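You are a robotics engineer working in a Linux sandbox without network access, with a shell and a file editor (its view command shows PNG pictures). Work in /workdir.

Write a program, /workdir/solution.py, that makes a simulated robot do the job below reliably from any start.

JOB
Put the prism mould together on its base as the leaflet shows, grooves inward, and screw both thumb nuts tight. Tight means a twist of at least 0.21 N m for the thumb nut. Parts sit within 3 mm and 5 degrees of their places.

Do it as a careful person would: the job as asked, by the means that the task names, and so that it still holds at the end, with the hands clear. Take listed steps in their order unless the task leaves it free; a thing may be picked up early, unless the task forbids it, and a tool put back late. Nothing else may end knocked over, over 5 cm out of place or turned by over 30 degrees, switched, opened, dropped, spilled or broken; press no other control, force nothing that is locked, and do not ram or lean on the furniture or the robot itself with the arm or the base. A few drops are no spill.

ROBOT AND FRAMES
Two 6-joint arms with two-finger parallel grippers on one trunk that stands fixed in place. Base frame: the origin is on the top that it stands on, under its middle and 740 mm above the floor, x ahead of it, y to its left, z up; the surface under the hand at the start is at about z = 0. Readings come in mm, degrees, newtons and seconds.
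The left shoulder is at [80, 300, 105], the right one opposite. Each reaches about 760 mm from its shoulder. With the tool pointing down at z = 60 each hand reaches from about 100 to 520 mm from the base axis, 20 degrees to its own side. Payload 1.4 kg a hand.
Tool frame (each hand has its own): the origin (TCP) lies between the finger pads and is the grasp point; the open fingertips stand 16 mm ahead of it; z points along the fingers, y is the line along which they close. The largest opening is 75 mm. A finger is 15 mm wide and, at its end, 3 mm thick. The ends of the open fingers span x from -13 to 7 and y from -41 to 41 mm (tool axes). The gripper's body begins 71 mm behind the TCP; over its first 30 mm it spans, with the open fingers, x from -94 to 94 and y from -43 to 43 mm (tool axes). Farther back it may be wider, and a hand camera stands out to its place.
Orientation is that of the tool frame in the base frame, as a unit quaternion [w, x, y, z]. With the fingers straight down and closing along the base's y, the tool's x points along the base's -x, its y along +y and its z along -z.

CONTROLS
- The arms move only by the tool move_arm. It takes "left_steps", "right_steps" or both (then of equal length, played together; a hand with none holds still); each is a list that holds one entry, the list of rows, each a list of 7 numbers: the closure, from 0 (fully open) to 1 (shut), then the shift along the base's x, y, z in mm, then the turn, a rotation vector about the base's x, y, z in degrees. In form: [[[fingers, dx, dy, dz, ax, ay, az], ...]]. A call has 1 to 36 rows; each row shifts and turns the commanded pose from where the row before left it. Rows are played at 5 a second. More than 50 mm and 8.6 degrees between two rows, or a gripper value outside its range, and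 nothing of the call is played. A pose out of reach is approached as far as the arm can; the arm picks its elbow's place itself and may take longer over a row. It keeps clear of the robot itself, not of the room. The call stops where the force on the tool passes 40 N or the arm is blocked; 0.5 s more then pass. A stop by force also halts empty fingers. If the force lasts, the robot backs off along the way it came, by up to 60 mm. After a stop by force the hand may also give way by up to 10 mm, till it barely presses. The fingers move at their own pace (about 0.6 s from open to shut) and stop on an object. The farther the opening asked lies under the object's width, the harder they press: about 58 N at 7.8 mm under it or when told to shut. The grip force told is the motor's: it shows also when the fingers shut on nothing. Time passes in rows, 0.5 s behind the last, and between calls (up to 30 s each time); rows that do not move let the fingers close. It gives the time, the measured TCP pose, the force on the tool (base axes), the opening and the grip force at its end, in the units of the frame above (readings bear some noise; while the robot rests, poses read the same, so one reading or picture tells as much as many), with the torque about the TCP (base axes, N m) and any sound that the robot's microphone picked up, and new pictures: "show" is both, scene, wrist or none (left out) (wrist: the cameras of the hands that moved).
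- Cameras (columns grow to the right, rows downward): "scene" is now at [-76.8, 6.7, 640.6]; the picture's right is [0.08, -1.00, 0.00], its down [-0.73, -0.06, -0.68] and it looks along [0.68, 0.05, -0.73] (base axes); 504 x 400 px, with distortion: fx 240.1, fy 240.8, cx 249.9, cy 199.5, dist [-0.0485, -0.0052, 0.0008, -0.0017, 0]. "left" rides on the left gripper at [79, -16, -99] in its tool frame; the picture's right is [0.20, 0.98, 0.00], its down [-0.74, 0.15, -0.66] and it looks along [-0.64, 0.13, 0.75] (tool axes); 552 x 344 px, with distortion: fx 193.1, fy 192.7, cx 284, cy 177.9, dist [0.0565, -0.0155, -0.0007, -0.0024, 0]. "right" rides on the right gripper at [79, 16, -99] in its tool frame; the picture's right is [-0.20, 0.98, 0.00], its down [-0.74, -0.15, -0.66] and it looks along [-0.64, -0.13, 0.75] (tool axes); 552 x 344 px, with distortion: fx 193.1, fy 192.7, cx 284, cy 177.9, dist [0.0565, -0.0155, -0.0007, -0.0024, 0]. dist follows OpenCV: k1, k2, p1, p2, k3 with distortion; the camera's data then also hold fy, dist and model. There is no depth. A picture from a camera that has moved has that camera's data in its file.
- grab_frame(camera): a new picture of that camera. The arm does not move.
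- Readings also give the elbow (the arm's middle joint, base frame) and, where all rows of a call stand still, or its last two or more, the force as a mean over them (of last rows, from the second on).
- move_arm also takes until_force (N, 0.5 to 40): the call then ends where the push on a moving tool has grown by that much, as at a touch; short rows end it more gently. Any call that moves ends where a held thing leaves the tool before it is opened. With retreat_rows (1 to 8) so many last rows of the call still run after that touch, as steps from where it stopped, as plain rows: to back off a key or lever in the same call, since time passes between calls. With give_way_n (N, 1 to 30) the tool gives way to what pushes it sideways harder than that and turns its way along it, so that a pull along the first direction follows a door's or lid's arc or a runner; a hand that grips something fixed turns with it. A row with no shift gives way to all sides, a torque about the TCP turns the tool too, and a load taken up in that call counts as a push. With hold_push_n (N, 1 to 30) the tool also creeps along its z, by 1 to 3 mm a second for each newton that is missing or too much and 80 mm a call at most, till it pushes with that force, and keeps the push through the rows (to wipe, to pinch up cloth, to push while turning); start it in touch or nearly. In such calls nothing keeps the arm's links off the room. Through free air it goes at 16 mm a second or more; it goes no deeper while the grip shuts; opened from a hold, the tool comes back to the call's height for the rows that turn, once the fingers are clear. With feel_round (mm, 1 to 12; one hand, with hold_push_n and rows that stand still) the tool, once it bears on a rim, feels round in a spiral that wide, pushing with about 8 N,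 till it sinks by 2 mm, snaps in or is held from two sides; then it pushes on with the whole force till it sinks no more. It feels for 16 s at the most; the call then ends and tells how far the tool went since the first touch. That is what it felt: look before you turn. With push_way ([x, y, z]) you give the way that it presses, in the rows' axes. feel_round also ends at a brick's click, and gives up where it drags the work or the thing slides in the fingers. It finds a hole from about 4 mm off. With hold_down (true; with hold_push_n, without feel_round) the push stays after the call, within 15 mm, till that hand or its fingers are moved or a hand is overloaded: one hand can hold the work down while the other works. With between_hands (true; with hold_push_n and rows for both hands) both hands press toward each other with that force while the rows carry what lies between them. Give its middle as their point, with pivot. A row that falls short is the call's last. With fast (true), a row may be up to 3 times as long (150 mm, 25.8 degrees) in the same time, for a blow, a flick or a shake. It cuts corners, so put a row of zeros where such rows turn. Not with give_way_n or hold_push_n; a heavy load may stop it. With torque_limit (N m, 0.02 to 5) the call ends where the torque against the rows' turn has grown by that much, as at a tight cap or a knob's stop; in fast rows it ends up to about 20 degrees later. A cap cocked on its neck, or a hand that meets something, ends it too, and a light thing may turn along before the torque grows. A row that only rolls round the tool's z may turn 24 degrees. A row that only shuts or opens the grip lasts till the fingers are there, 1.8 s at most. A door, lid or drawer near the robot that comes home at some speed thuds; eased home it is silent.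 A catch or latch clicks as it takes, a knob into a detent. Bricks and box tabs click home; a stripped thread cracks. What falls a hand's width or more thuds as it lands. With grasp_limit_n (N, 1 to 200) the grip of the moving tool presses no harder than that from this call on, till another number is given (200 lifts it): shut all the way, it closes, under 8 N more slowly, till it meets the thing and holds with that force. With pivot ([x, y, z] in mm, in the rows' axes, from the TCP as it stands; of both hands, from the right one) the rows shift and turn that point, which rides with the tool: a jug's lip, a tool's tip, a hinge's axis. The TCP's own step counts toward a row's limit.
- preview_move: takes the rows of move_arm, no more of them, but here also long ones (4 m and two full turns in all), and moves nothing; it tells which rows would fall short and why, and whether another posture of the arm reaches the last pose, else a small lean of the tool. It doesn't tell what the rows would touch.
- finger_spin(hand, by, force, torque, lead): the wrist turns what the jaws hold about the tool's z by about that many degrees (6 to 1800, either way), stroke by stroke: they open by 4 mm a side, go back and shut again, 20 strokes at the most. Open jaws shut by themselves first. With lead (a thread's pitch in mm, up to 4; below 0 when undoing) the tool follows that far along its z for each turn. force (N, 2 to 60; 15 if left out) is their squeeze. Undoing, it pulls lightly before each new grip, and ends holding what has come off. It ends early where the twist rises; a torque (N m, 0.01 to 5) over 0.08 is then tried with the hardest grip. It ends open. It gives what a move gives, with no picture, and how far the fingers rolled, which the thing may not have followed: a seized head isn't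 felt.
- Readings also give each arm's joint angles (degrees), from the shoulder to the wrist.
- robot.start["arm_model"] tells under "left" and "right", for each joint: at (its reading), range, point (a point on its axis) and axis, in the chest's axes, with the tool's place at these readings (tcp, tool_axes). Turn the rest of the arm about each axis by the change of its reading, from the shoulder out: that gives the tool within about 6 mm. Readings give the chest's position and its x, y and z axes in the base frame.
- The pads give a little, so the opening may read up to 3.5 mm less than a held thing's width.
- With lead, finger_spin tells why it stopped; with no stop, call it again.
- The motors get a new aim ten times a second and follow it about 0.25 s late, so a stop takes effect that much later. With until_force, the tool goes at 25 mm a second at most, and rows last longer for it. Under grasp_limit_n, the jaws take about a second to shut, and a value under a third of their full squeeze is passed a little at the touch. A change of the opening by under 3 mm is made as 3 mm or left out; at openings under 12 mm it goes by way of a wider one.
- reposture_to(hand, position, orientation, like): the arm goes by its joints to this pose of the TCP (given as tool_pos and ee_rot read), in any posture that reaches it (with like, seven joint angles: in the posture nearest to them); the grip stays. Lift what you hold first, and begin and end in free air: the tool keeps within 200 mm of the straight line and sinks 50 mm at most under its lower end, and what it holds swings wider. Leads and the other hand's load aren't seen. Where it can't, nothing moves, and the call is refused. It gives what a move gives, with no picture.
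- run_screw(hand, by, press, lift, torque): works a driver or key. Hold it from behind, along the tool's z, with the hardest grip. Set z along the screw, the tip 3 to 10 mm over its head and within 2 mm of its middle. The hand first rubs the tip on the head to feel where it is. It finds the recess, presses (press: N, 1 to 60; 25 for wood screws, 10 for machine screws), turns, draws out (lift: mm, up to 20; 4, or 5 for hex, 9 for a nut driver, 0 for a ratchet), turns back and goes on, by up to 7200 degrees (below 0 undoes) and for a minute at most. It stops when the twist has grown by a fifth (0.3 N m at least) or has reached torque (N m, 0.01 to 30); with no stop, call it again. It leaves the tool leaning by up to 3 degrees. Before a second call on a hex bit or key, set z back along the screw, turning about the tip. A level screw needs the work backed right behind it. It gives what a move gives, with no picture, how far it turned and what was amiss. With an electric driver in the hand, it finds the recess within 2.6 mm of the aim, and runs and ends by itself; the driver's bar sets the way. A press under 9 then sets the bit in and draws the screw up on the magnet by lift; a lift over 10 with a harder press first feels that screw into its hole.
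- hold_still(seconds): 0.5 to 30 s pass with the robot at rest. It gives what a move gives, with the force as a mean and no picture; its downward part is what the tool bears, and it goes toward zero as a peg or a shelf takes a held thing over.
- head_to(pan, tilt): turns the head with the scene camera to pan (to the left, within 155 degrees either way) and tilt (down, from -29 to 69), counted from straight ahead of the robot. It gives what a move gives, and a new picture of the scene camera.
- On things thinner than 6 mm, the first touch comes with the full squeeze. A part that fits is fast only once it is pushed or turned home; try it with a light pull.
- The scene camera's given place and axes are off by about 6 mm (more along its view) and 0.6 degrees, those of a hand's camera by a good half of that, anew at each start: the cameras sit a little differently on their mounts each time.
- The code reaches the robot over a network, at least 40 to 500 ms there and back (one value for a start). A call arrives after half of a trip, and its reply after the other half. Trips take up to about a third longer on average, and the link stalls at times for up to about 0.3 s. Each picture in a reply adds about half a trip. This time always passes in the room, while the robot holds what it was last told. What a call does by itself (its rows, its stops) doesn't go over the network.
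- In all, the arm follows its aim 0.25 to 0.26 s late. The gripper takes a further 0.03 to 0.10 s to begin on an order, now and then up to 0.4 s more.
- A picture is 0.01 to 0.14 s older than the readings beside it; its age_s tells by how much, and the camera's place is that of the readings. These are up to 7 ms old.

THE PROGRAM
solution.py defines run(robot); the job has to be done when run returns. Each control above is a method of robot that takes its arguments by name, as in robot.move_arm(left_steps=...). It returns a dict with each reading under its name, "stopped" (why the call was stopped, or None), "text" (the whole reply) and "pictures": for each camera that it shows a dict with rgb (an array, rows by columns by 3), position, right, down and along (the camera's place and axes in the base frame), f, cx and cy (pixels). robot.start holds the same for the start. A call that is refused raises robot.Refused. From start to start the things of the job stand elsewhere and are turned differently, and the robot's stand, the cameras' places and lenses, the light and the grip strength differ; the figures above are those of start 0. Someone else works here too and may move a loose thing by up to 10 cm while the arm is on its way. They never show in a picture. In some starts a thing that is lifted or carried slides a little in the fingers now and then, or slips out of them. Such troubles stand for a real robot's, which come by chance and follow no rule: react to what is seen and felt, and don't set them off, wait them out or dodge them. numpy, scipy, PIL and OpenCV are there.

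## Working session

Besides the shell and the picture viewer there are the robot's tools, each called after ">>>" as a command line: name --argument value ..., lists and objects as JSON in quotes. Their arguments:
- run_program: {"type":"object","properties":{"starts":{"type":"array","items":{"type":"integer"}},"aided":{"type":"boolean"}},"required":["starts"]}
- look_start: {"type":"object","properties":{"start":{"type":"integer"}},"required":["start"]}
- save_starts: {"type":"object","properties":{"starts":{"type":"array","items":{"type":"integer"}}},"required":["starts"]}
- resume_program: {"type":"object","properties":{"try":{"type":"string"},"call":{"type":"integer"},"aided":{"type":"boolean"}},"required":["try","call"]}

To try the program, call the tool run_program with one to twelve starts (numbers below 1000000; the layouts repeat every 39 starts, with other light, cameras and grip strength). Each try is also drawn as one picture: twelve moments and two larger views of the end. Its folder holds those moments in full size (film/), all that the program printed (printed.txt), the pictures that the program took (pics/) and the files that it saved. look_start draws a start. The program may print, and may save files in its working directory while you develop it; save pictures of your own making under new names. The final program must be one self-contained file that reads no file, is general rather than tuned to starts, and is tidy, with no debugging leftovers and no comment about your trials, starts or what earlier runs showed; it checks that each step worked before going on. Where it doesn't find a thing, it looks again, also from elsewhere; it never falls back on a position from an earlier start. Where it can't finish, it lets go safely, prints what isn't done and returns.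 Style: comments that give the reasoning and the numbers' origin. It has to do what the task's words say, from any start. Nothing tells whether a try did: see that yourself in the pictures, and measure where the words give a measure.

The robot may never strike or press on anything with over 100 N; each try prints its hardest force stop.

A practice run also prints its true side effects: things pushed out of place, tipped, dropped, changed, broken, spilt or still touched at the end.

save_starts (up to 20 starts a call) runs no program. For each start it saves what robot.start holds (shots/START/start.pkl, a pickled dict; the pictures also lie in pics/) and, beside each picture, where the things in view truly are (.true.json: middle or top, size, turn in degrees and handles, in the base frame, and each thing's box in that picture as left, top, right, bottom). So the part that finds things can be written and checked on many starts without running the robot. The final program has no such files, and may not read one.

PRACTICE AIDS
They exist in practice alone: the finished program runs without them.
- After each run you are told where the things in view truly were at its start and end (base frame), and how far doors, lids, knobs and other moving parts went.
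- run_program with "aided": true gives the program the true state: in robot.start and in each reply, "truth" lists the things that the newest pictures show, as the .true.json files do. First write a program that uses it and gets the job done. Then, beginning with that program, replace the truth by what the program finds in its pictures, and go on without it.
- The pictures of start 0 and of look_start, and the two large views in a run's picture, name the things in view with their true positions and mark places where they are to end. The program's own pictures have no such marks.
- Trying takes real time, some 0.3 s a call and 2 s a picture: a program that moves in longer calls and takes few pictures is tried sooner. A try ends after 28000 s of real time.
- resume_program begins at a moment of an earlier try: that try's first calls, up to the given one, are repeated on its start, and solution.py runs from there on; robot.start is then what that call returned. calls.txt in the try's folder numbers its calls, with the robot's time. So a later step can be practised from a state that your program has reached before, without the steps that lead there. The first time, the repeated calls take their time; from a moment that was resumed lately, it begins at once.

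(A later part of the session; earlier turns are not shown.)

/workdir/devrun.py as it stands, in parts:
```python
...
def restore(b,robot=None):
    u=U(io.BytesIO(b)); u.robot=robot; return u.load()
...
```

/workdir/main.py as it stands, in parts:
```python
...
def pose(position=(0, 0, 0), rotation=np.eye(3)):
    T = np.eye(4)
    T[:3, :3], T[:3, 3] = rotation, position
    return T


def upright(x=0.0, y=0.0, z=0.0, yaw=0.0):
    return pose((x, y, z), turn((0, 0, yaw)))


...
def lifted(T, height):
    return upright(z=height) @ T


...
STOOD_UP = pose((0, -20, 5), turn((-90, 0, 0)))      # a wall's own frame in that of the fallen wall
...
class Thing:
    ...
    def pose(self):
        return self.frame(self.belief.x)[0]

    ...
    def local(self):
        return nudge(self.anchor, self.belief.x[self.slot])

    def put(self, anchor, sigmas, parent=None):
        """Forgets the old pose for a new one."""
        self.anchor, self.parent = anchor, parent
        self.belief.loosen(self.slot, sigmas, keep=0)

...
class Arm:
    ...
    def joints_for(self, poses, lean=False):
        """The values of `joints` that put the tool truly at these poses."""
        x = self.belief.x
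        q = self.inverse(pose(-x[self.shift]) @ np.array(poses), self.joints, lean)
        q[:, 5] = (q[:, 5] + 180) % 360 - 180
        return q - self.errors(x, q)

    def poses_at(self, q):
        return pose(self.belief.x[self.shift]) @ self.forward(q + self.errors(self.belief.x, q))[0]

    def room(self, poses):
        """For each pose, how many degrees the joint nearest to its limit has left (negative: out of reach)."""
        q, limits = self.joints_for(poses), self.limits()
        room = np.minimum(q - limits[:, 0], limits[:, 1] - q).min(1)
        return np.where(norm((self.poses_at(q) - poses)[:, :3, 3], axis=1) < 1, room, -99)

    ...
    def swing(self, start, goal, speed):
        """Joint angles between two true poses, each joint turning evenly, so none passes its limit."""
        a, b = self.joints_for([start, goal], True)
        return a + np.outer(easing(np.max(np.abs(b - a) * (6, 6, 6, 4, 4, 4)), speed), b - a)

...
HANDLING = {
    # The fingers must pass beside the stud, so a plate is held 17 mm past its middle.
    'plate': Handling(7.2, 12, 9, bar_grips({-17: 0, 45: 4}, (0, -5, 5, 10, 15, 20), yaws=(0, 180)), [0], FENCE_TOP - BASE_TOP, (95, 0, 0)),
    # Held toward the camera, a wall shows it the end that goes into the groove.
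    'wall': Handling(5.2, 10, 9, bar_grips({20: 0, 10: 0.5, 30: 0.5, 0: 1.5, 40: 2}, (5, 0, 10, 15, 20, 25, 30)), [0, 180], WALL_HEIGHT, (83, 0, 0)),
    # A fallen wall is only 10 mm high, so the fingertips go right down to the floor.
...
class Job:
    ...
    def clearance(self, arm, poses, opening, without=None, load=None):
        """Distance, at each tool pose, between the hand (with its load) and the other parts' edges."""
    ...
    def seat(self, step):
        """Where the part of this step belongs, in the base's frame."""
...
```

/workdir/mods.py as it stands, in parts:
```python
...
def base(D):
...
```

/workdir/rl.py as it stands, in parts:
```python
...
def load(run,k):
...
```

>>> run_program --starts '[0,1,42,3]' --aided true

```text
start 0: the program ran to its end; ended at 314 s after 136 calls; force stops 0; side effects: none; picture: runs/022_start0/film.png
truly, at the start (base frame, mm): prism mould base middle [336.0, 44.0, 51.0], turned -91.0 degrees; mould wall middle [290.0, 326.0, 24.0], turned -90.0 degrees; mould wall middle [340.0, 334.0, 24.0], turned -90.0 degrees; mould wall middle [390.0, 326.0, 24.0], turned -90.0 degrees; mould wall middle [440.0, 334.0, 24.0], turned -90.0 degrees; grooved end plate middle [240.0, 330.0, 24.0], turned 0.0 degrees; grooved end plate middle [238.0, -280.0, 24.0], turned 0.0 degrees; filling hopper middle [398.0, -280.0, 18.0], turned -90.0 degrees; spacer collar middle [283.0, -180.0, 16.0], turned -90.0 degrees; spacer collar middle [283.0, -245.0, 16.0], turned -90.0 degrees; thumb nut middle [283.0, -315.0, 12.0], turned -90.0 degrees; thumb nut middle [283.0, -380.0, 12.0], turned -90.0 degrees; wall tray middle [345.0, 330.0, 6.0], turned -90.0 degrees; hopper tray middle [345.0,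 -280.0, 6.0], turned -90.0 degrees; prism mould leaflet middle [606.0, 36.0, 133.0], turned -90.0 degrees
truly, at the end (base frame, mm): prism mould base middle [336.0, 44.0, 51.0], turned -91.0 degrees; mould wall middle [316.0, 327.0, 9.0], turned -89.0 degrees; mould wall middle [366.0, 334.0, 9.0], turned -91.0 degrees; mould wall middle [415.0, 326.0, 9.0], turned -89.0 degrees; mould wall middle [445.0, 334.0, 24.0], turned -92.0 degrees; grooved end plate middle [339.0, 130.0, 30.0], turned 89.0 degrees; grooved end plate middle [334.0, -42.0, 30.0], turned -91.0 degrees; filling hopper middle [398.0, -280.0, 18.0], turned -90.0 degrees; spacer collar middle [283.0, -180.0, 16.0], turned -90.0 degrees; spacer collar middle [283.0, -245.0, 16.0], turned -90.0 degrees; thumb nut middle [283.0, -315.0, 12.0], turned -90.0 degrees; thumb nut middle [283.0, -380.0, 12.0], turned -90.0 degrees; wall tray middle [345.0, 330.0, 6.0], turned -90.0 degrees; hopper tray middle [345.0, -280.0, 6.0], turned -90.0 degrees; chest of test sheets this monday drawer middle [375.0, -766.0, 24.0], slid to 0.0 (shut 0.0, open 260.0); delivery note middle [440.0, -765.0, 122.0], its own corners [[327.0, -704.0, 122.0], [345.0, -851.0, 122.0], [553.0, -826.0, 122.0], [535.0, -679.0, 122.0]], 100% lying open
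truly, parts that move: chest of test sheets this monday drawer slides from 0 (shut) to 260 (open) mm: 0 at the start, 0 to 0 on the way, 0 at the end
c135 ^^^^^^^^^^
                                         like=reply[self.name + '_joint angles']))
                                         ^^^^^^^^^^^^^^^^^^^^^^^^^^^^^^^^^^^^^^^^
  File "/workdir/devrun.py", line 15, in g
    r=f(**kw); s.n+=1; s.t=r.get('t',s.t)
           ~~~~~~~~~~~~^^
Refused: it found no way there; nothing moved

start 1: the program ran to its end; ended at 872 s after 370 calls; force stops 0; side effects: mould wall is still touched; picture: runs/022_start1/film.png
truly, at the start (base frame, mm): prism mould base middle [311.0, 82.0, 51.0], turned -93.0 degrees; mould wall middle [240.0, 376.0, 24.0], turned -90.0 degrees; mould wall middle [290.0, 384.0, 24.0], turned -90.0 degrees; mould wall middle [340.0, 376.0, 24.0], turned -90.0 degrees; mould wall middle [393.0, 361.0, 24.0], turned -98.0 degrees; grooved end plate middle [190.0, 380.0, 24.0], turned 0.0 degrees; grooved end plate middle [188.0, -230.0, 24.0], turned 0.0 degrees; filling hopper middle [348.0, -230.0, 18.0], turned -90.0 degrees; spacer collar middle [233.0, -130.0, 16.0], turned -90.0 degrees; spacer collar middle [233.0, -195.0, 16.0], turned -90.0 degrees; thumb nut middle [233.0, -265.0, 12.0], turned -90.0 degrees; thumb nut middle [233.0, -330.0, 12.0], turned -90.0 degrees; hopper tray middle [295.0, -230.0, 6.0], turned -90.0 degrees; wall tray middle [295.0, 380.0, 6.0], turned -90.0 degrees; prism mould leaflet middle [555.0, 90.0, 133.0], turned -90.0 degrees; platform scale tare button middle [790.0, -343.0, -5.0], slid to -0.0 (shut 0.0, open 2.0)
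truly, at the end (base frame, mm): prism mould base middle [311.0, 82.0, 51.0], turned -93.0 degrees; mould wall middle [285.0, 84.0, 30.0], turned 88.0 degrees; mould wall middle [249.0, -69.0, 157.0], turned -152.0 degrees; mould wall middle [335.0, 81.0, 30.0], turned 88.0 degrees; mould wall middle [386.0, 79.0, 30.0], turned 87.0 degrees; grooved end plate middle [314.0, 168.0, 30.0], turned 87.0 degrees; grooved end plate middle [307.0, -3.0, 30.0], turned -93.0 degrees; filling hopper middle [348.0, -230.0, 18.0], turned -90.0 degrees; spacer collar middle [233.0, -130.0, 16.0], turned -90.0 degrees; spacer collar middle [233.0, -195.0, 16.0], turned -90.0 degrees; thumb nut middle [233.0, -265.0, 12.0], turned -90.0 degrees; thumb nut middle [233.0, -330.0, 12.0], turned -90.0 degrees; hopper tray middle [295.0, -230.0, 6.0], turned -90.0 degrees; prism mould leaflet middle [555.0, 90.0, 133.0], turned -90.0 degrees; wall tray middle [296.0, 380.0, 6.0], turned -90.0 degrees
truly, parts that move: platform scale tare button slides from 0 (shut) to 2 (open) mm: -0 at the start, -0 to -0 on the way, -0 at the end; chest of test sheets this monday drawer slides from 0 (shut) to 260 (open) mm: 0 at the start, 0 to 0 on the way, 0 at the end; chest of test sheets this tuesday drawer slides from 0 (shut) to 260 (open) mm: 0 at the start, 0 to 0 on the way, 0 at the end
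c234 Trouble: no hand can take the wall to its place
c265 Trouble: no hand can take the wall to its place
c295 Trouble: no hand can take the wall to its place
c324 Trouble: no hand can take the wall to its place
c369 Trouble: a pose was out of reach
c370   self.park(self.other(arm))
    ~~~~~~~~~^^^^^^^^^^^^^^^^^
  File "/workdir/main.py", line 1225, in park
    self.travel(arm, lifted(self.beside(arm, 45), 135) @ FINGERS_DOWN)
    ~~~~~~~~~~~^^^^^^^^^^^^^^^^^^^^^^^^^^^^^^^^^^^^^^^^^^^^^^^^^^^^^^^
  File "/workdir/main.py", line 1215, in travel
    arm.follow([*arm.line(start, a, 100), *across, *arm.line(b, goal, 100)])
                                 ^
UnboundLocalError: cannot access local variable 'a' where it is not associated with a value

start 42: the program ran to its end; ended at 1208 s after 479 calls; force stops 0; side effects: none; picture: runs/022_start42/film.png
truly, at the start (base frame, mm): prism mould base middle [282.0, 79.0, 51.0], turned -92.0 degrees; mould wall middle [240.0, 376.0, 24.0], turned -90.0 degrees; mould wall middle [290.0, 384.0, 24.0], turned -90.0 degrees; mould wall middle [340.0, 376.0, 24.0], turned -90.0 degrees; mould wall middle [390.0, 384.0, 24.0], turned -90.0 degrees; grooved end plate middle [190.0, 380.0, 24.0], turned 0.0 degrees; grooved end plate middle [188.0, -230.0, 24.0], turned 0.0 degrees; filling hopper middle [348.0, -230.0, 18.0], turned -90.0 degrees; spacer collar middle [225.0, -143.0, 16.0], turned 59.0 degrees; spacer collar middle [233.0, -195.0, 16.0], turned -90.0 degrees; thumb nut middle [233.0, -265.0, 12.0], turned -90.0 degrees; thumb nut middle [233.0, -330.0, 12.0], turned -90.0 degrees; hopper tray middle [295.0, -230.0, 6.0], turned -90.0 degrees; wall tray middle [295.0, 380.0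, 6.0], turned -90.0 degrees; prism mould leaflet middle [551.0, 110.0, 133.0], turned -91.0 degrees; platform scale tare button middle [790.0, -343.0, -5.0], slid to -0.0 (shut 0.0, open 2.0)
truly, at the end (base frame, mm): prism mould base middle [282.0, 79.0, 51.0], turned -92.0 degrees; mould wall middle [307.0, 78.0, 30.0], turned 88.0 degrees; mould wall middle [257.0, 81.0, 30.0], turned 88.0 degrees; mould wall middle [357.0, 77.0, 30.0], turned 87.0 degrees; mould wall middle [448.0, 386.0, 12.0], turned -90.0 degrees; grooved end plate middle [285.0, 165.0, 30.0], turned 88.0 degrees; grooved end plate middle [279.0, -7.0, 30.0], turned -92.0 degrees; filling hopper middle [348.0, -230.0, 18.0], turned -90.0 degrees; spacer collar middle [225.0, -143.0, 16.0], turned 59.0 degrees; spacer collar middle [233.0, -195.0, 16.0], turned -90.0 degrees; thumb nut middle [233.0, -265.0, 12.0], turned -90.0 degrees; thumb nut middle [233.0, -330.0, 12.0], turned -90.0 degrees; hopper tray middle [295.0, -230.0, 6.0], turned -90.0 degrees; wall tray middle [294.0, 380.0, 6.0], turned -90.0 degrees; prism mould leaflet middle [577.0, 102.0, 133.0], turned -97.0 degrees
truly, parts that move: platform scale tare button slides from 0 (shut) to 2 (open) mm: -0 at the start, -0 to -0 on the way, -0 at the end; chest of test sheets this monday drawer slides from 0 (shut) to 260 (open) mm: 0 at the start, 0 to 0 on the way, 0 at the end; chest of test sheets this tuesday drawer slides from 0 (shut) to 260 (open) mm: 0 at the start, 0 to 0 on the way, 0 at the end
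c236 Trouble: the fingers closed to 0 mm on the wall
c295 Trouble: the wall is not where it was expected
c339 Trouble: the wall is not where it was expected
c385 Trouble: the wall is not where it was expected
c434 Trouble: the fingers closed to 0 mm on the wall
c479 Trouble: the wall is not where it was expected
c479 
  File "/workdir/devrun.py", line 61, in go
    JOB[0]=job; (body or Job.assemble)(job)
                ~~~~~~~~~~~~~~~~~~~~~~^^^^^
  File "/workdir/topple.py", line 16, in body
    for s in steps[2:6]: job.persist(s[1])
                         ~~~~~~~~~~~^^^^^^
  File "/workdir/devrun.py", line 52, in persist
    _persist(self,action)
    ~~~~~~~~^^^^^^^^^^^^^
  File "/workdir/main.py", line 1590, in persist
    raise Trouble('six attempts have failed')
main.Trouble: six attempts have failed

start 3: the program ran to its end; ended at 877 s after 312 calls; force stops 0; side effects: mould wall is still touched; picture: runs/022_start3/film.png
truly, at the start (base frame, mm): prism mould base middle [282.0, 79.0, 51.0], turned -92.0 degrees; mould wall middle [240.0, 376.0, 24.0], turned -90.0 degrees; mould wall middle [290.0, 384.0, 24.0], turned -90.0 degrees; mould wall middle [340.0, 376.0, 24.0], turned -90.0 degrees; mould wall middle [390.0, 384.0, 24.0], turned -90.0 degrees; grooved end plate middle [190.0, 380.0, 24.0], turned 0.0 degrees; grooved end plate middle [188.0, -230.0, 24.0], turned 0.0 degrees; filling hopper middle [348.0, -230.0, 18.0], turned -90.0 degrees; spacer collar middle [225.0, -143.0, 16.0], turned 59.0 degrees; spacer collar middle [233.0, -195.0, 16.0], turned -90.0 degrees; thumb nut middle [233.0, -265.0, 12.0], turned -90.0 degrees; thumb nut middle [233.0, -330.0, 12.0], turned -90.0 degrees; hopper tray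 middle [295.0, -230.0, 6.0], turned -90.0 degrees; wall tray middle [295.0, 380.0, 6.0], turned -90.0 degrees; prism mould leaflet middle [551.0, 110.0, 133.0], turned -91.0 degrees; platform scale tare button middle [790.0, -343.0, -5.0], slid to -0.0 (shut 0.0, open 2.0)
truly, at the end (base frame, mm): prism mould base middle [282.0, 79.0, 51.0], turned -92.0 degrees; mould wall middle [307.0, 78.0, 30.0], turned 88.0 degrees; mould wall middle [357.0, 76.0, 30.0], turned 88.0 degrees; mould wall middle [255.0, -75.0, 155.0], turned -151.0 degrees; mould wall middle [417.0, 384.0, 14.0], turned -90.0 degrees; grooved end plate middle [285.0, 164.0, 30.0], turned 88.0 degrees; grooved end plate middle [279.0, -7.0, 30.0], turned -92.0 degrees; filling hopper middle [348.0, -230.0, 18.0], turned -90.0 degrees; spacer collar middle [225.0, -143.0, 16.0], turned 59.0 degrees; spacer collar middle [233.0, -195.0, 16.0], turned -90.0 degrees; thumb nut middle [233.0, -265.0, 12.0], turned -90.0 degrees; thumb nut middle [233.0, -330.0, 12.0], turned -90.0 degrees; hopper tray middle [295.0, -230.0, 6.0], turned -90.0 degrees; chest of test sheets this monday drawer middle [325.0, -716.0, 24.0], slid to 0.0 (shut 0.0, open 260.0); delivery note middle [390.0, -715.0, 122.0], its own corners [[277.0, -654.0, 122.0], [295.0, -801.0, 122.0], [503.0, -776.0, 122.0], [485.0, -629.0, 122.0]], 100% lying open; prism mould leaflet middle [565.0, 105.0, 133.0], turned -94.0 degrees
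truly, parts that move: platform scale tare button slides from 0 (shut) to 2 (open) mm: -0 at the start, -0 to -0 on the way, -0 at the end; chest of test sheets this monday drawer slides from 0 (shut) to 260 (open) mm: 0 at the start, 0 to 0 on the way, 0 at the end
c168 Trouble: no hand can take the wall to its place
c200 Trouble: no hand can take the wall to its place
c228 Trouble: no hand can take the wall to its place
c256 Trouble: no hand can take the wall to its place
c285 Trouble: no hand can take the wall to its place
c312 Trouble: no hand can take the wall to its place
c312 
  File "/workdir/devrun.py", line 61, in go
    JOB[0]=job; (body or Job.assemble)(job)
                ~~~~~~~~~~~~~~~~~~~~~~^^^^^
  File "/workdir/topple.py", line 16, in body
    for s in steps[2:6]: job.persist(s[1])
                         ~~~~~~~~~~~^^^^^^
  File "/workdir/devrun.py", line 52, in persist
    _persist(self,action)
    ~~~~~~~~^^^^^^^^^^^^^
  File "/workdir/main.py", line 1590, in persist
    raise Trouble('six attempts have failed')
main.Trouble: six attempts have failed
```

```bash
cd /workdir; for s in 0 1 42; do echo == $s; sed -n '/TOPPLE/,$p' runs/022_start$s/dev.txt | grep -v "inch\|align\|touch\|entered\|  down\|truth\|found \(base\|hopper\|nut\|collar\)" | awk '/Trouble/{n++} n<2' | cut -c1-170 | tail -42; done
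```

```text
== 0
    [32 c133 t304 l] [0. 0. 0. 0. 0. 0.] | F102:0.90
   TEXT 135 move_arm ["left hand out of reach, approached as far as the arm can: row 34 (row 34: the arm would meet the robot's body; short by 3.0 mm and 1.0 degrees)", '
STOP left stopped in row 35 (left hand): the arm was blocked; the commanded pose is now the measured one [0.56, 0.07, -0.44] [72.9, -86.3, 0.0, 143.0, 79.0, 117.2, 63.8]
Traceback (most recent call last):
  File "/workdir/devrun.py", line 61, in go
    JOB[0]=job; (body or Job.assemble)(job)
                ~~~~~~~~~~~~~~~~~~~~~~^^^^^
  File "/workdir/topple.py", line 15, in body
    job.recover(); job.dropped_at=O; job.survey()
                                     ~~~~~~~~~~^^
  File "/workdir/main.py", line 1171, in survey
    self.look_from(arm, self.beside(arm, pan))
    ~~~~~~~~~~~~~~^^^^^^^^^^^^^^^^^^^^^^^^^^^^
  File "/workdir/main.py", line 1178, in look_from
    self.park(self.other(arm))
    ~~~~~~~~~^^^^^^^^^^^^^^^^^
  File "/workdir/main.py", line 1225, in park
    self.travel(arm, lifted(self.beside(arm, 45), 135) @ FINGERS_DOWN)
    ~~~~~~~~~~~^^^^^^^^^^^^^^^^^^^^^^^^^^^^^^^^^^^^^^^^^^^^^^^^^^^^^^^
  File "/workdir/main.py", line 1215, in travel
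    arm.follow([*arm.line(start, a, 100), *across, *arm.line(b, goal, 100)])
    ~~~~~~~~~~^^^^^^^^^^^^^^^^^^^^^^^^^^^^^^^^^^^^^^^^^^^^^^^^^^^^^^^^^^^^^^
  File "/workdir/main.py", line 935, in follow
    done = self.send(np.clip(aims, *(self.range + (2.2, -2.2)).T), rest=0, **options)
  File "/workdir/main.py", line 905, in send
    self.find_aim(reply)
    ~~~~~~~~~~~~~^^^^^^^
  File "/workdir/main.py", line 919, in find_aim
    self.take_in(self.robot.reposture_to(hand=self.name, position=T[:3, 3].tolist(), orientation=[w, *xyz],
                 ~~~~~~~~~~~~~~~~~~~~~~~^^^^^^^^^^^^^^^^^^^^^^^^^^^^^^^^^^^^^^^^^^^^^^^^^^^^^^^^^^^^^^^^^^^
  File "/workdir/devrun.py", line 15, in g
    r=f(**kw); s.n+=1; s.t=r.get('t',s.t)
Refused: it found no way there; nothing moved

real s 343.8465735912323 cpu 39.835990817
== 1
      jolt wall [ 0.32  1.03 -0.04 -0.    0.   -0.44] 57.0 65.9
    [51 c199 t447 l] [ 0.3  0.1  0.1 -0.1  0.   0.1] | w192:0.64 f205:0.60
  grasp miss [-0.37 -0.45 -0.16 -0.14 -0.34 -0.38]
  closed 9.9 56.8
    [52 c204 t455 l] [-0.  -0.1 -0.1 -0.1  0.   0. ] | W97:0.71 f215:0.72
  held [ 0.25 -0.01  0.22  0.04  0.1  -0.02] [-0.4, -1.1, -5.6]
    [53 c207 t466 l] [-0.1  0.4  0.7  0.2 -0.  -0. ] | b128:0.83 p172:0.87 p98:0.79 w173:0.82 w150:0.88 W97:0.80
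    [54 c209 t470 l] [ 0.1  0.  -0.1  0.  -0.  -0.1] | b145:0.80 p249:0.87 p87:0.76 w172:0.80 w143:0.87 W97:0.78
    [55 c215 t480 l] [ 0.2  0.5  0.4  0.2 -0.1  0.1] | b139:0.77 p273:0.86 p68:0.73 w178:0.75 w135:0.85 W85:0.78
    [56 c221 t490 l] [-0.2  0.  -0.3  0.   0.1  0. ] | b152:0.79 p261:0.87 p67:0.75 w175:0.81 w134:0.81 w103:0.83
  placed [-0.13  0.28 -0.   -0.01  0.   -0.01] 0.8264578278805713
CALL 221 t 490.4 step 5
STEP ('wall', -75.0)
choose left fallen wall 1 0.604670316672725 0.8949396377685689
choose right fallen wall 3 1093.0012404026663 0.9160215868042946
    [57 c224 t502 l] [-0.3 -0.1 -0.1 -0.   0.1 -0.1] | f127:0.87 F104:0.86
    [58 c226 t506 l] [-0.2 -0.1 -0.1 -0.   0.1 -0. ] | f130:0.87
    [59 c228 t509 l] [-0.1 -0.1 -0.  -0.   0.  -0. ] | f132:0.83
  grasp miss [ 0.16 -0.73 -0.04  0.14  0.11 -0.07]
  closed 39.6 57.0
    [60 c231 t513 l] [ 0. -0. -0.  0. -0. -0.] | F87:0.89
  held [ 0.68 -0.23  0.2  -0.09 -0.19 -0.07] [0.1, 0.4, -6.0]
    [61 c234 t523 l] [-0.6  0.7 -0.   0.2 -0.4 -0.1] | b97:0.87 p82:0.89 w56:0.84 F86:0.82 c67:0.90 c73:0.88
choose right wall 4 2.0761922925090954 60.03046170841908
Trouble: no hand can take the wall to its place
    [62 c237 t534 l] [-0. -0. -0.  0. -0. -0.] | W58:0.90
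found fallen wall [316.14 384.88   4.  ] 90.5
    [63 c247 t555 l] [ 0.4  0.3 -0.2  0.2 -0.2  0. ] | b315:0.85 p169:0.79 p216:0.80 w78:0.80 w128:0.76 w182:0.81 F104:0.88
    [64 c250 t567 r] [ 0.3 -0.3 -0.6 -0.3  0.  -0.2] | b334:0.86 p200:0.74 p167:0.80 w69:0.80 w112:0.69 w171:0.83 c52:0.88 F105:0.83
STEP ('wall', -75.0)
choose left fallen wall 1 0.6053306245774092 0.8955539182163205
choose right fallen wall 3 1093.0825996347376 0.9167757789185544
    [65 c253 t579 l] [ 0.1  0.  -0.   0.  -0.   0. ] | f125:0.89 F104:0.86
    [66 c255 t582 l] [ 0.1  0.  -0.   0.  -0.   0. ] | f131:0.86
      jolt fallen wall [ 0.57 -0.83  0.06 -0.   -0.01 -0.1 ] 66.2 72.9
    [67 c257 t585 l] [-0.  0. -0.  0.  0.  0.] | f134:0.85
  grasp miss [ 0.32 -0.6  -0.76  0.28  0.43 -0.25]
  closed 39.6 57.1
    [68 c262 t592 l] [ 0. -0.  0.  0. -0. -0.] | F88:0.89
  held [ 0.24 -0.16  0.97 -0.12 -0.27  0.08] [0.7, -0.6, -6.3]
    [69 c265 t602 l] [ 0.3  0.3 -0.3  0.2 -0.3  0. ] | b98:0.86 p81:0.90 w52:0.85 F88:0.83 c67:0.90 c73:0.89
choose right wall 4 2.2704016667328695 66.91691234634034
== 42
choose left fallen wall 1 0.647868996369111 0.889763290731722
choose right fallen wall 3 1093.0477517033164 0.8568352906948313
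    [51 c212 t469 l] [ 0.9 -0.   0.8  0.1 -0.4 -0. ] | f134:0.76 F102:0.88
      jolt fallen wall [ -1.39 -10.97  -0.    -0.01   0.15   0.9 ] 50.7 61.5
    [52 c214 t473 l] [ 0.  0.  0.  0. -0. -0.] | f128:0.79
    [53 c216 t476 l] [-0.1  0.  -0.   0.   0.   0. ] | f132:0.73
  grasp miss [ 1.86 -1.03 -3.    0.11 -0.23 -0.1 ]
  closed 40.4 56.4
      jolt fallen wall [-1.71  0.03 -3.13  0.15 -1.96 -0.09] 40.0 48.1
    [54 c223 t486 l] [-0. -0. -0. -0.  0. -0.] | F88:0.85
  held [-0.49  0.02  0.44  0.11 -2.18 -0.08] [1.8, 2.0, -4.8]
    [55 c225 t495 l] [-0.7  0.6 -0.3  0.2 -0.1 -0.3] | b96:0.88 p84:0.88 w34:0.87 w59:0.86 F89:0.71 c59:0.90 c66:0.90
choose right wall 24 48.00941094704254 0.48552959249906813
    [56 c227 t504 r] [-0.  -0.3 -0.1 -0.1 -0.  -0. ] | b158:0.40 p165:0.29 p134:0.65 w71:0.30 w92:0.09 w106:0.54 w116:0.72 c10:0.91 F104:0.84
      jolt wall [ 1.54  8.18 -0.43 -0.09  0.    2.02] 39.1 53.6
    [57 c229 t508 r] [-0.1 -0.3  0.5  0.1  0.2  0.2] | b181:0.60 p179:0.38 p144:0.67 w83:0.11 w100:0.12 w114:0.71 w125:0.73 c13:0.90
      jolt wall [ 8.06 16.15  0.61  0.75 -0.01 -2.12] -4.0 40.8
    [58 c231 t511 r] [-0.  -0.   0.7  0.  -0.  -0. ] | b177:0.66 p189:0.52 p144:0.66 w84:0.16 w103:0.07 w118:0.62 w111:0.69
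  grasp miss [ -6.3   -1.05 -16.4   -0.97   2.07   0.5 ]
  closed 0.0 43.2
Trouble: the fingers closed to 0 mm on the wall
    [59 c242 t539 l] [0. 0. 0. 0. 0. 0.] | W206:0.20
    [60 c254 t565 l] [ 0.   0.3 -0.2  0.2 -0.2 -0. ] | b347:0.86 p156:0.81 p195:0.82 w64:0.83 w110:0.80 w163:0.82 F102:0.88
    [61 c257 t577 r] [ 0.2 -0.  -0.5 -0.2  0.  -0. ] | b356:0.86 p205:0.80 p159:0.85 w68:0.87 w113:0.78 w166:0.86 F104:0.87
    [62 c260 t589 l] [-0.  0. -0. -0.  0. -0.] | F102:0.88
    [63 c264 t598 r] [ 0.7  0.6  0.9  0.5 -0.3 -0. ] | h575:0.89 n56:0.83 n52:0.79 c54:0.90 F104:0.88
    [64 c268 t610 l] [ 0.2  0.  -0.5  0.2 -0.2 -0.1] | b275:0.86 p64:0.73 p83:0.84 w71:0.84 w96:0.82 w103:0.89 F102:0.86
    [65 c272 t623 r] [-0.1  0.  -0.7  0.1 -0.   0.1] | h567:0.89 n62:0.83 c47:0.90 c43:0.90 F104:0.88
    [66 c276 t634 l] [-0.  0.  0. -0. -0. -0.] | F102:0.89
    [67 c280 t640 r] [ 0.  0.  0.  0.  0. -0.] | F104:0.88
    [68 c284 t650 l] [-0.3  0.4 -0.8  0.5 -0.2  0.1] | b279:0.85 p118:0.89 p39:0.87 w87:0.78 w115:0.87 w106:0.80 F102:0.90
    [69 c288 t666 r] [ 0.2 -0.4 -0.4 -0.2  0.   0. ] | c57:0.90 c50:0.90 F104:0.88
found wall [242.56 -78.31   3.94] -0.0
STEP ('wall', -75.0)
choose left wall 3 0.9732503431289452 0.39010647642974
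choose right wall 3 0.8931473508825613 0.13908842418251324
      jolt wall [-3.96 14.81  0.01 -0.   -0.   -2.42] 15.1 27.1
    [70 c291 t673 r] [ 0.2 -0.1  0.3  0.1 -0.  -0.1] | b123:0.85 p55:0.73 p133:0.87 w78:0.75 w115:0.71 w159:0.58 w118:0.54 c56:0.90 c57:0.90 F104:0.85
      jolt wall [-11.05   6.1    0.02   0.    -0.    -0.06] -5.1 15.7
    [71 c293 t677 r] [ 0.4 -0.1 -0.3 -0.1 -0.  -0.1] | b139:0.81 p42:0.76 p146:0.83 w108:0.71 w126:0.66 w167:0.69 w105:0.46 c56:0.90 c56:0.90
      jolt wall [ 8.04  3.61  0.1   0.   -0.    0.14] -12.6 17.5
    [72 c295 t681 r] [ 1.2 -0.2 -0.3 -0.  -0.2 -0.3] | b151:0.86 p31:0.78 p94:0.79 w96:0.59 w108:0.61 w152:0.71 w146:0.42 c59:0.90 c58:0.90
```

View /workdir/runs/022_start3/film.png

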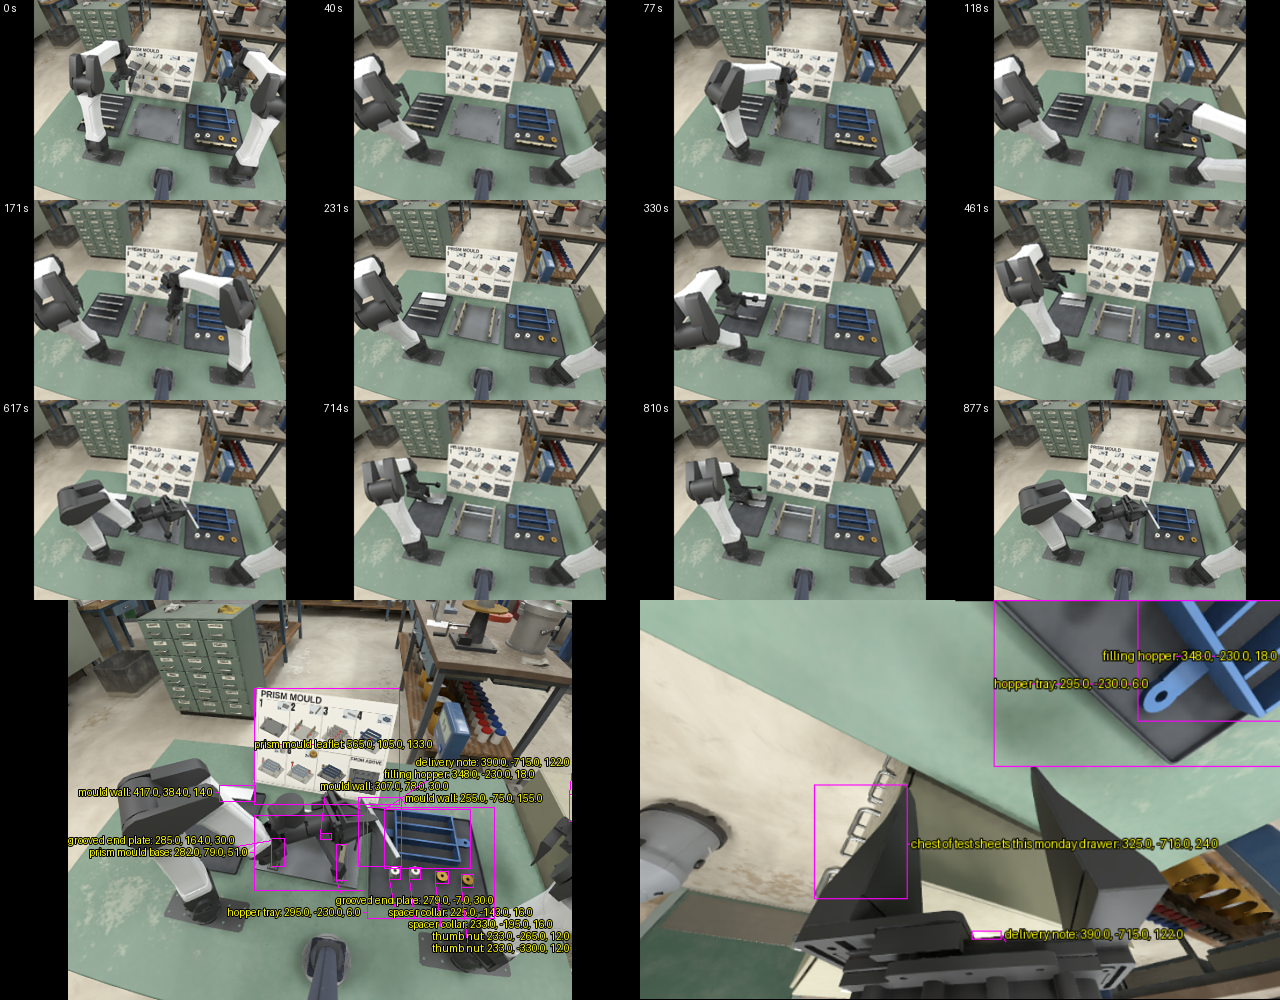

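```bash
cd /workdir; cat rl.py | head -20; cat > t32.py <<'E'
import pickle,numpy as np,devrun
from main import *
np.set_printoptions(precision=1,suppress=True,linewidth=200)
for run,k in (('022_start1',61),('022_start42',55)):
    j=devrun.restore(pickle.load(open(f'runs/{run}/looks/{k:03d}.pkl','rb'))['job']); A,B=j.left,j.right; part=A.held
    j0=devrun.restore(pickle.load(open(f'runs/{run}/looks/{k-1:03d}.pkl','rb'))['job'])
    p=j0.left.poses_at(j0.left.swing(lifted(j0.left.pose,110),A.pose,200))
    print('swing',p[::3,:3,3].round().tolist())
    part.kind='wall'; part.put(part.local@STOOD_UP,(3,3,3,2,2,2),A)
    goal=j.base.pose@j.seat(('wall',-75.))
    for name,T,up in (('pick',part.pose,45),('seat',goal,52)):
        for yaw in (0,180):
            P=np.array([T@upright(yaw=yaw)@h for h,_ in HANDLING['wall'].grips])
            print(name,yaw,'room',np.minimum(B.room(P),B.room(lifted(P,up))).reshape(5,7)[[0,4]].tolist().__repr__()[:0],np.minimum(B.room(P),B.room(lifted(P,up))).reshape(5,7)[[0,4]].ravel(),B.joints_for(P[4:5]))
            print('     gap',j.clearance(B,P,28 if name=='pick' else 16,without=part).reshape(5,7)[[0,4]].ravel())
E
python t32.py
```

```text
"""reload a look"""
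import sys,pickle,glob,numpy as np
sys.path.insert(0,'/workdir')
import devrun, main; from main import *; from dv import *; from builtins import print
main.print=lambda *a:None
def load(run,k):
    d=pickle.load(open(f'runs/{run}/looks/%03d.pkl'%k,'rb')); job=devrun.restore(d['job'])
    arm=getattr(job,d['arm'])
    for t in job.parts: t.shape=SHAPES[t.kind]
    pic=dict(f=d['focal'][0],fy=d['focal'][1],cx=d['centre'][0]+.5,cy=d['centre'][1]+.5,dist=d['dist'],rgb=cv2.imdecode(d['rgb'],1))
    view=View(pic,arm.camera,job.things)
    for piece in gripper_pieces(arm.opening): view.block(carry(inv(arm.camera.local),piece),3)
    groups=[[job.parts[i] if i>=0 else arm.fingers for i in g] for g in d['ids']]
    jolts={job.parts[i]:j for i,j in d['jolts'].items()}
    return d,job,arm,view,groups,jolts
def crop(view,wanted,box,k=5):
    view.last=lastfit(view,wanted); im=draw(view,k); x0,y0,x1,y1=box
    return im[y0*k:y1*k,x0*k:x1*k]Traceback (most recent call last):
  File "/workdir/t32.py", line 8, in <module>
    print('swing',p[::3,:3,3].round().tolist())
    ~~~~~^^^^^^^^^^^^^^^^^^^^^^^^^^^^^^^^^^^^^^
  File "/workdir/devrun.py", line 7, in log
    s=' '.join(map(str,a)); LOG[0].write(s+'\n'); LOG[0].flush()
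                            ^^^^^^^^^^^^
AttributeError: 'NoneType' object has no attribute 'write'
```

```bash
cd /workdir; sed -i '/t.shape=SHAPES/d' rl.py; sed -i 's/^from main import \*/from main import *; from builtins import print/' t32.py; python t32.py
```

```text
swing [[328.0, 394.0, 148.0], [374.0, 368.0, 124.0], [433.0, 305.0, 97.0], [469.0, 191.0, 84.0], [438.0, 66.0, 97.0], [364.0, -13.0, 122.0], [299.0, -43.0, 144.0]]
pick 0 room  [-44.8 -43.6 -46.1 -47.4 -48.8 -50.2 -54.2 -46.2 -45.1 -47.4 -48.6 -49.8 -53.5 -99. ] [[  47.6   21.1   69.2  109.2   83.1 -163. ]]
     gap [-6.6 -7.4 -6.4 -6.4 -7.  -6.8 -6.7 -7.5 -7.4 -7.5 -7.4 -7.2 -6.8 -6.7]
pick 180 room  [ -9.5 -14.7  -4.4   0.7   5.8  10.9  15.9  -8.8 -13.5  -4.1   0.6   5.2   9.9  14.5] [[52.6 -4.7 98.9 68.  98.  21.9]]
     gap [-4.3 -6.8 -2.2  0.1  2.1  3.9  5.4  8.5  4.6 12.4 14.9 18.4 21.6 24.4]
seat 0 room  [ 7.1 -1.  14.6 21.8 28.8 35.8 42.8 10.   2.9 16.9 23.5 30.1 36.7 43.3] [[ 63.1  23.4  94.5  44.1  81.7 -24.5]]
     gap [ -8.4  -6.7  -8.5  -8.7  -9.5 -10.5 -17.  -10.5  -9.5 -10.3 -13.9 -14.3 -16.2 -17. ]
seat 180 room  [-41.5 -40.7 -42.5 -43.6 -99.  -99.  -99.  -42.5 -41.7 -43.5 -99.  -99.  -99.  -99. ] [[ 66.8  53.4  45.  100.9  96.7 159. ]]
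     gap [-13.8 -15.4 -16.6 -12.3 -16.  -11.8  -4.  -12.8 -14.2  -8.1  -8.1  -2.2   5.4  10.9]
swing [[423.0, 403.0, 139.0], [462.0, 364.0, 118.0], [505.0, 285.0, 96.0], [515.0, 161.0, 85.0], [457.0, 40.0, 97.0], [366.0, -26.0, 120.0], [294.0, -46.0, 140.0]]
pick 0 room  [-37.2 -35.8 -38.7 -40.3 -41.9 -43.4 -45.5 -38.8 -37.5 -40.2 -41.6 -43.  -44.5 -51.8] [[  48.3   18.    74.2  104.9   81.9 -156.1]]
     gap [-7.3 -8.1 -6.7 -6.5 -7.1 -7.1 -7.6 -8.2 -8.2 -8.2 -8.1 -8.1 -8.1 -8. ]
pick 180 room  [ -6.1 -10.8  -1.4   3.3   7.9  12.6  17.3  -5.7 -10.   -1.4   2.8   7.1  11.3  15.6] [[ 54.   -6.9 101.1  66.   97.8  30. ]]
     gap [-5.  -7.5 -2.7 -0.4  1.7  3.6  5.   8.3  4.2 12.1 14.9 18.5 21.8 24.5]
seat 0 room  [13.1  6.  20.1 26.9 33.6 40.3 47.1 15.4  8.9 21.8 28.2 34.5 40.9 47.3] [[ 68.6  18.6 101.   39.2  83.3 -14.2]]
     gap [  2.3   3.4  -2.4  -8.3  -8.8 -12.5 -14.6  -9.1  -8.6 -11.3 -11.7 -12.6 -15.1 -16.8]
seat 180 room  [-51.8 -51.1 -52.7 -53.6 -54.5 -55.6 -99.  -52.7 -52.  -53.5 -54.3 -55.2 -99.  -99. ] [[ 71.8  46.   58.4  92.7  95.5 168.7]]
     gap [-16.4 -12.6 -12.5  -7.6  -0.7   3.4   3.4  -8.1 -12.4  -8.1  -2.5   3.4   7.9  13. ]
```

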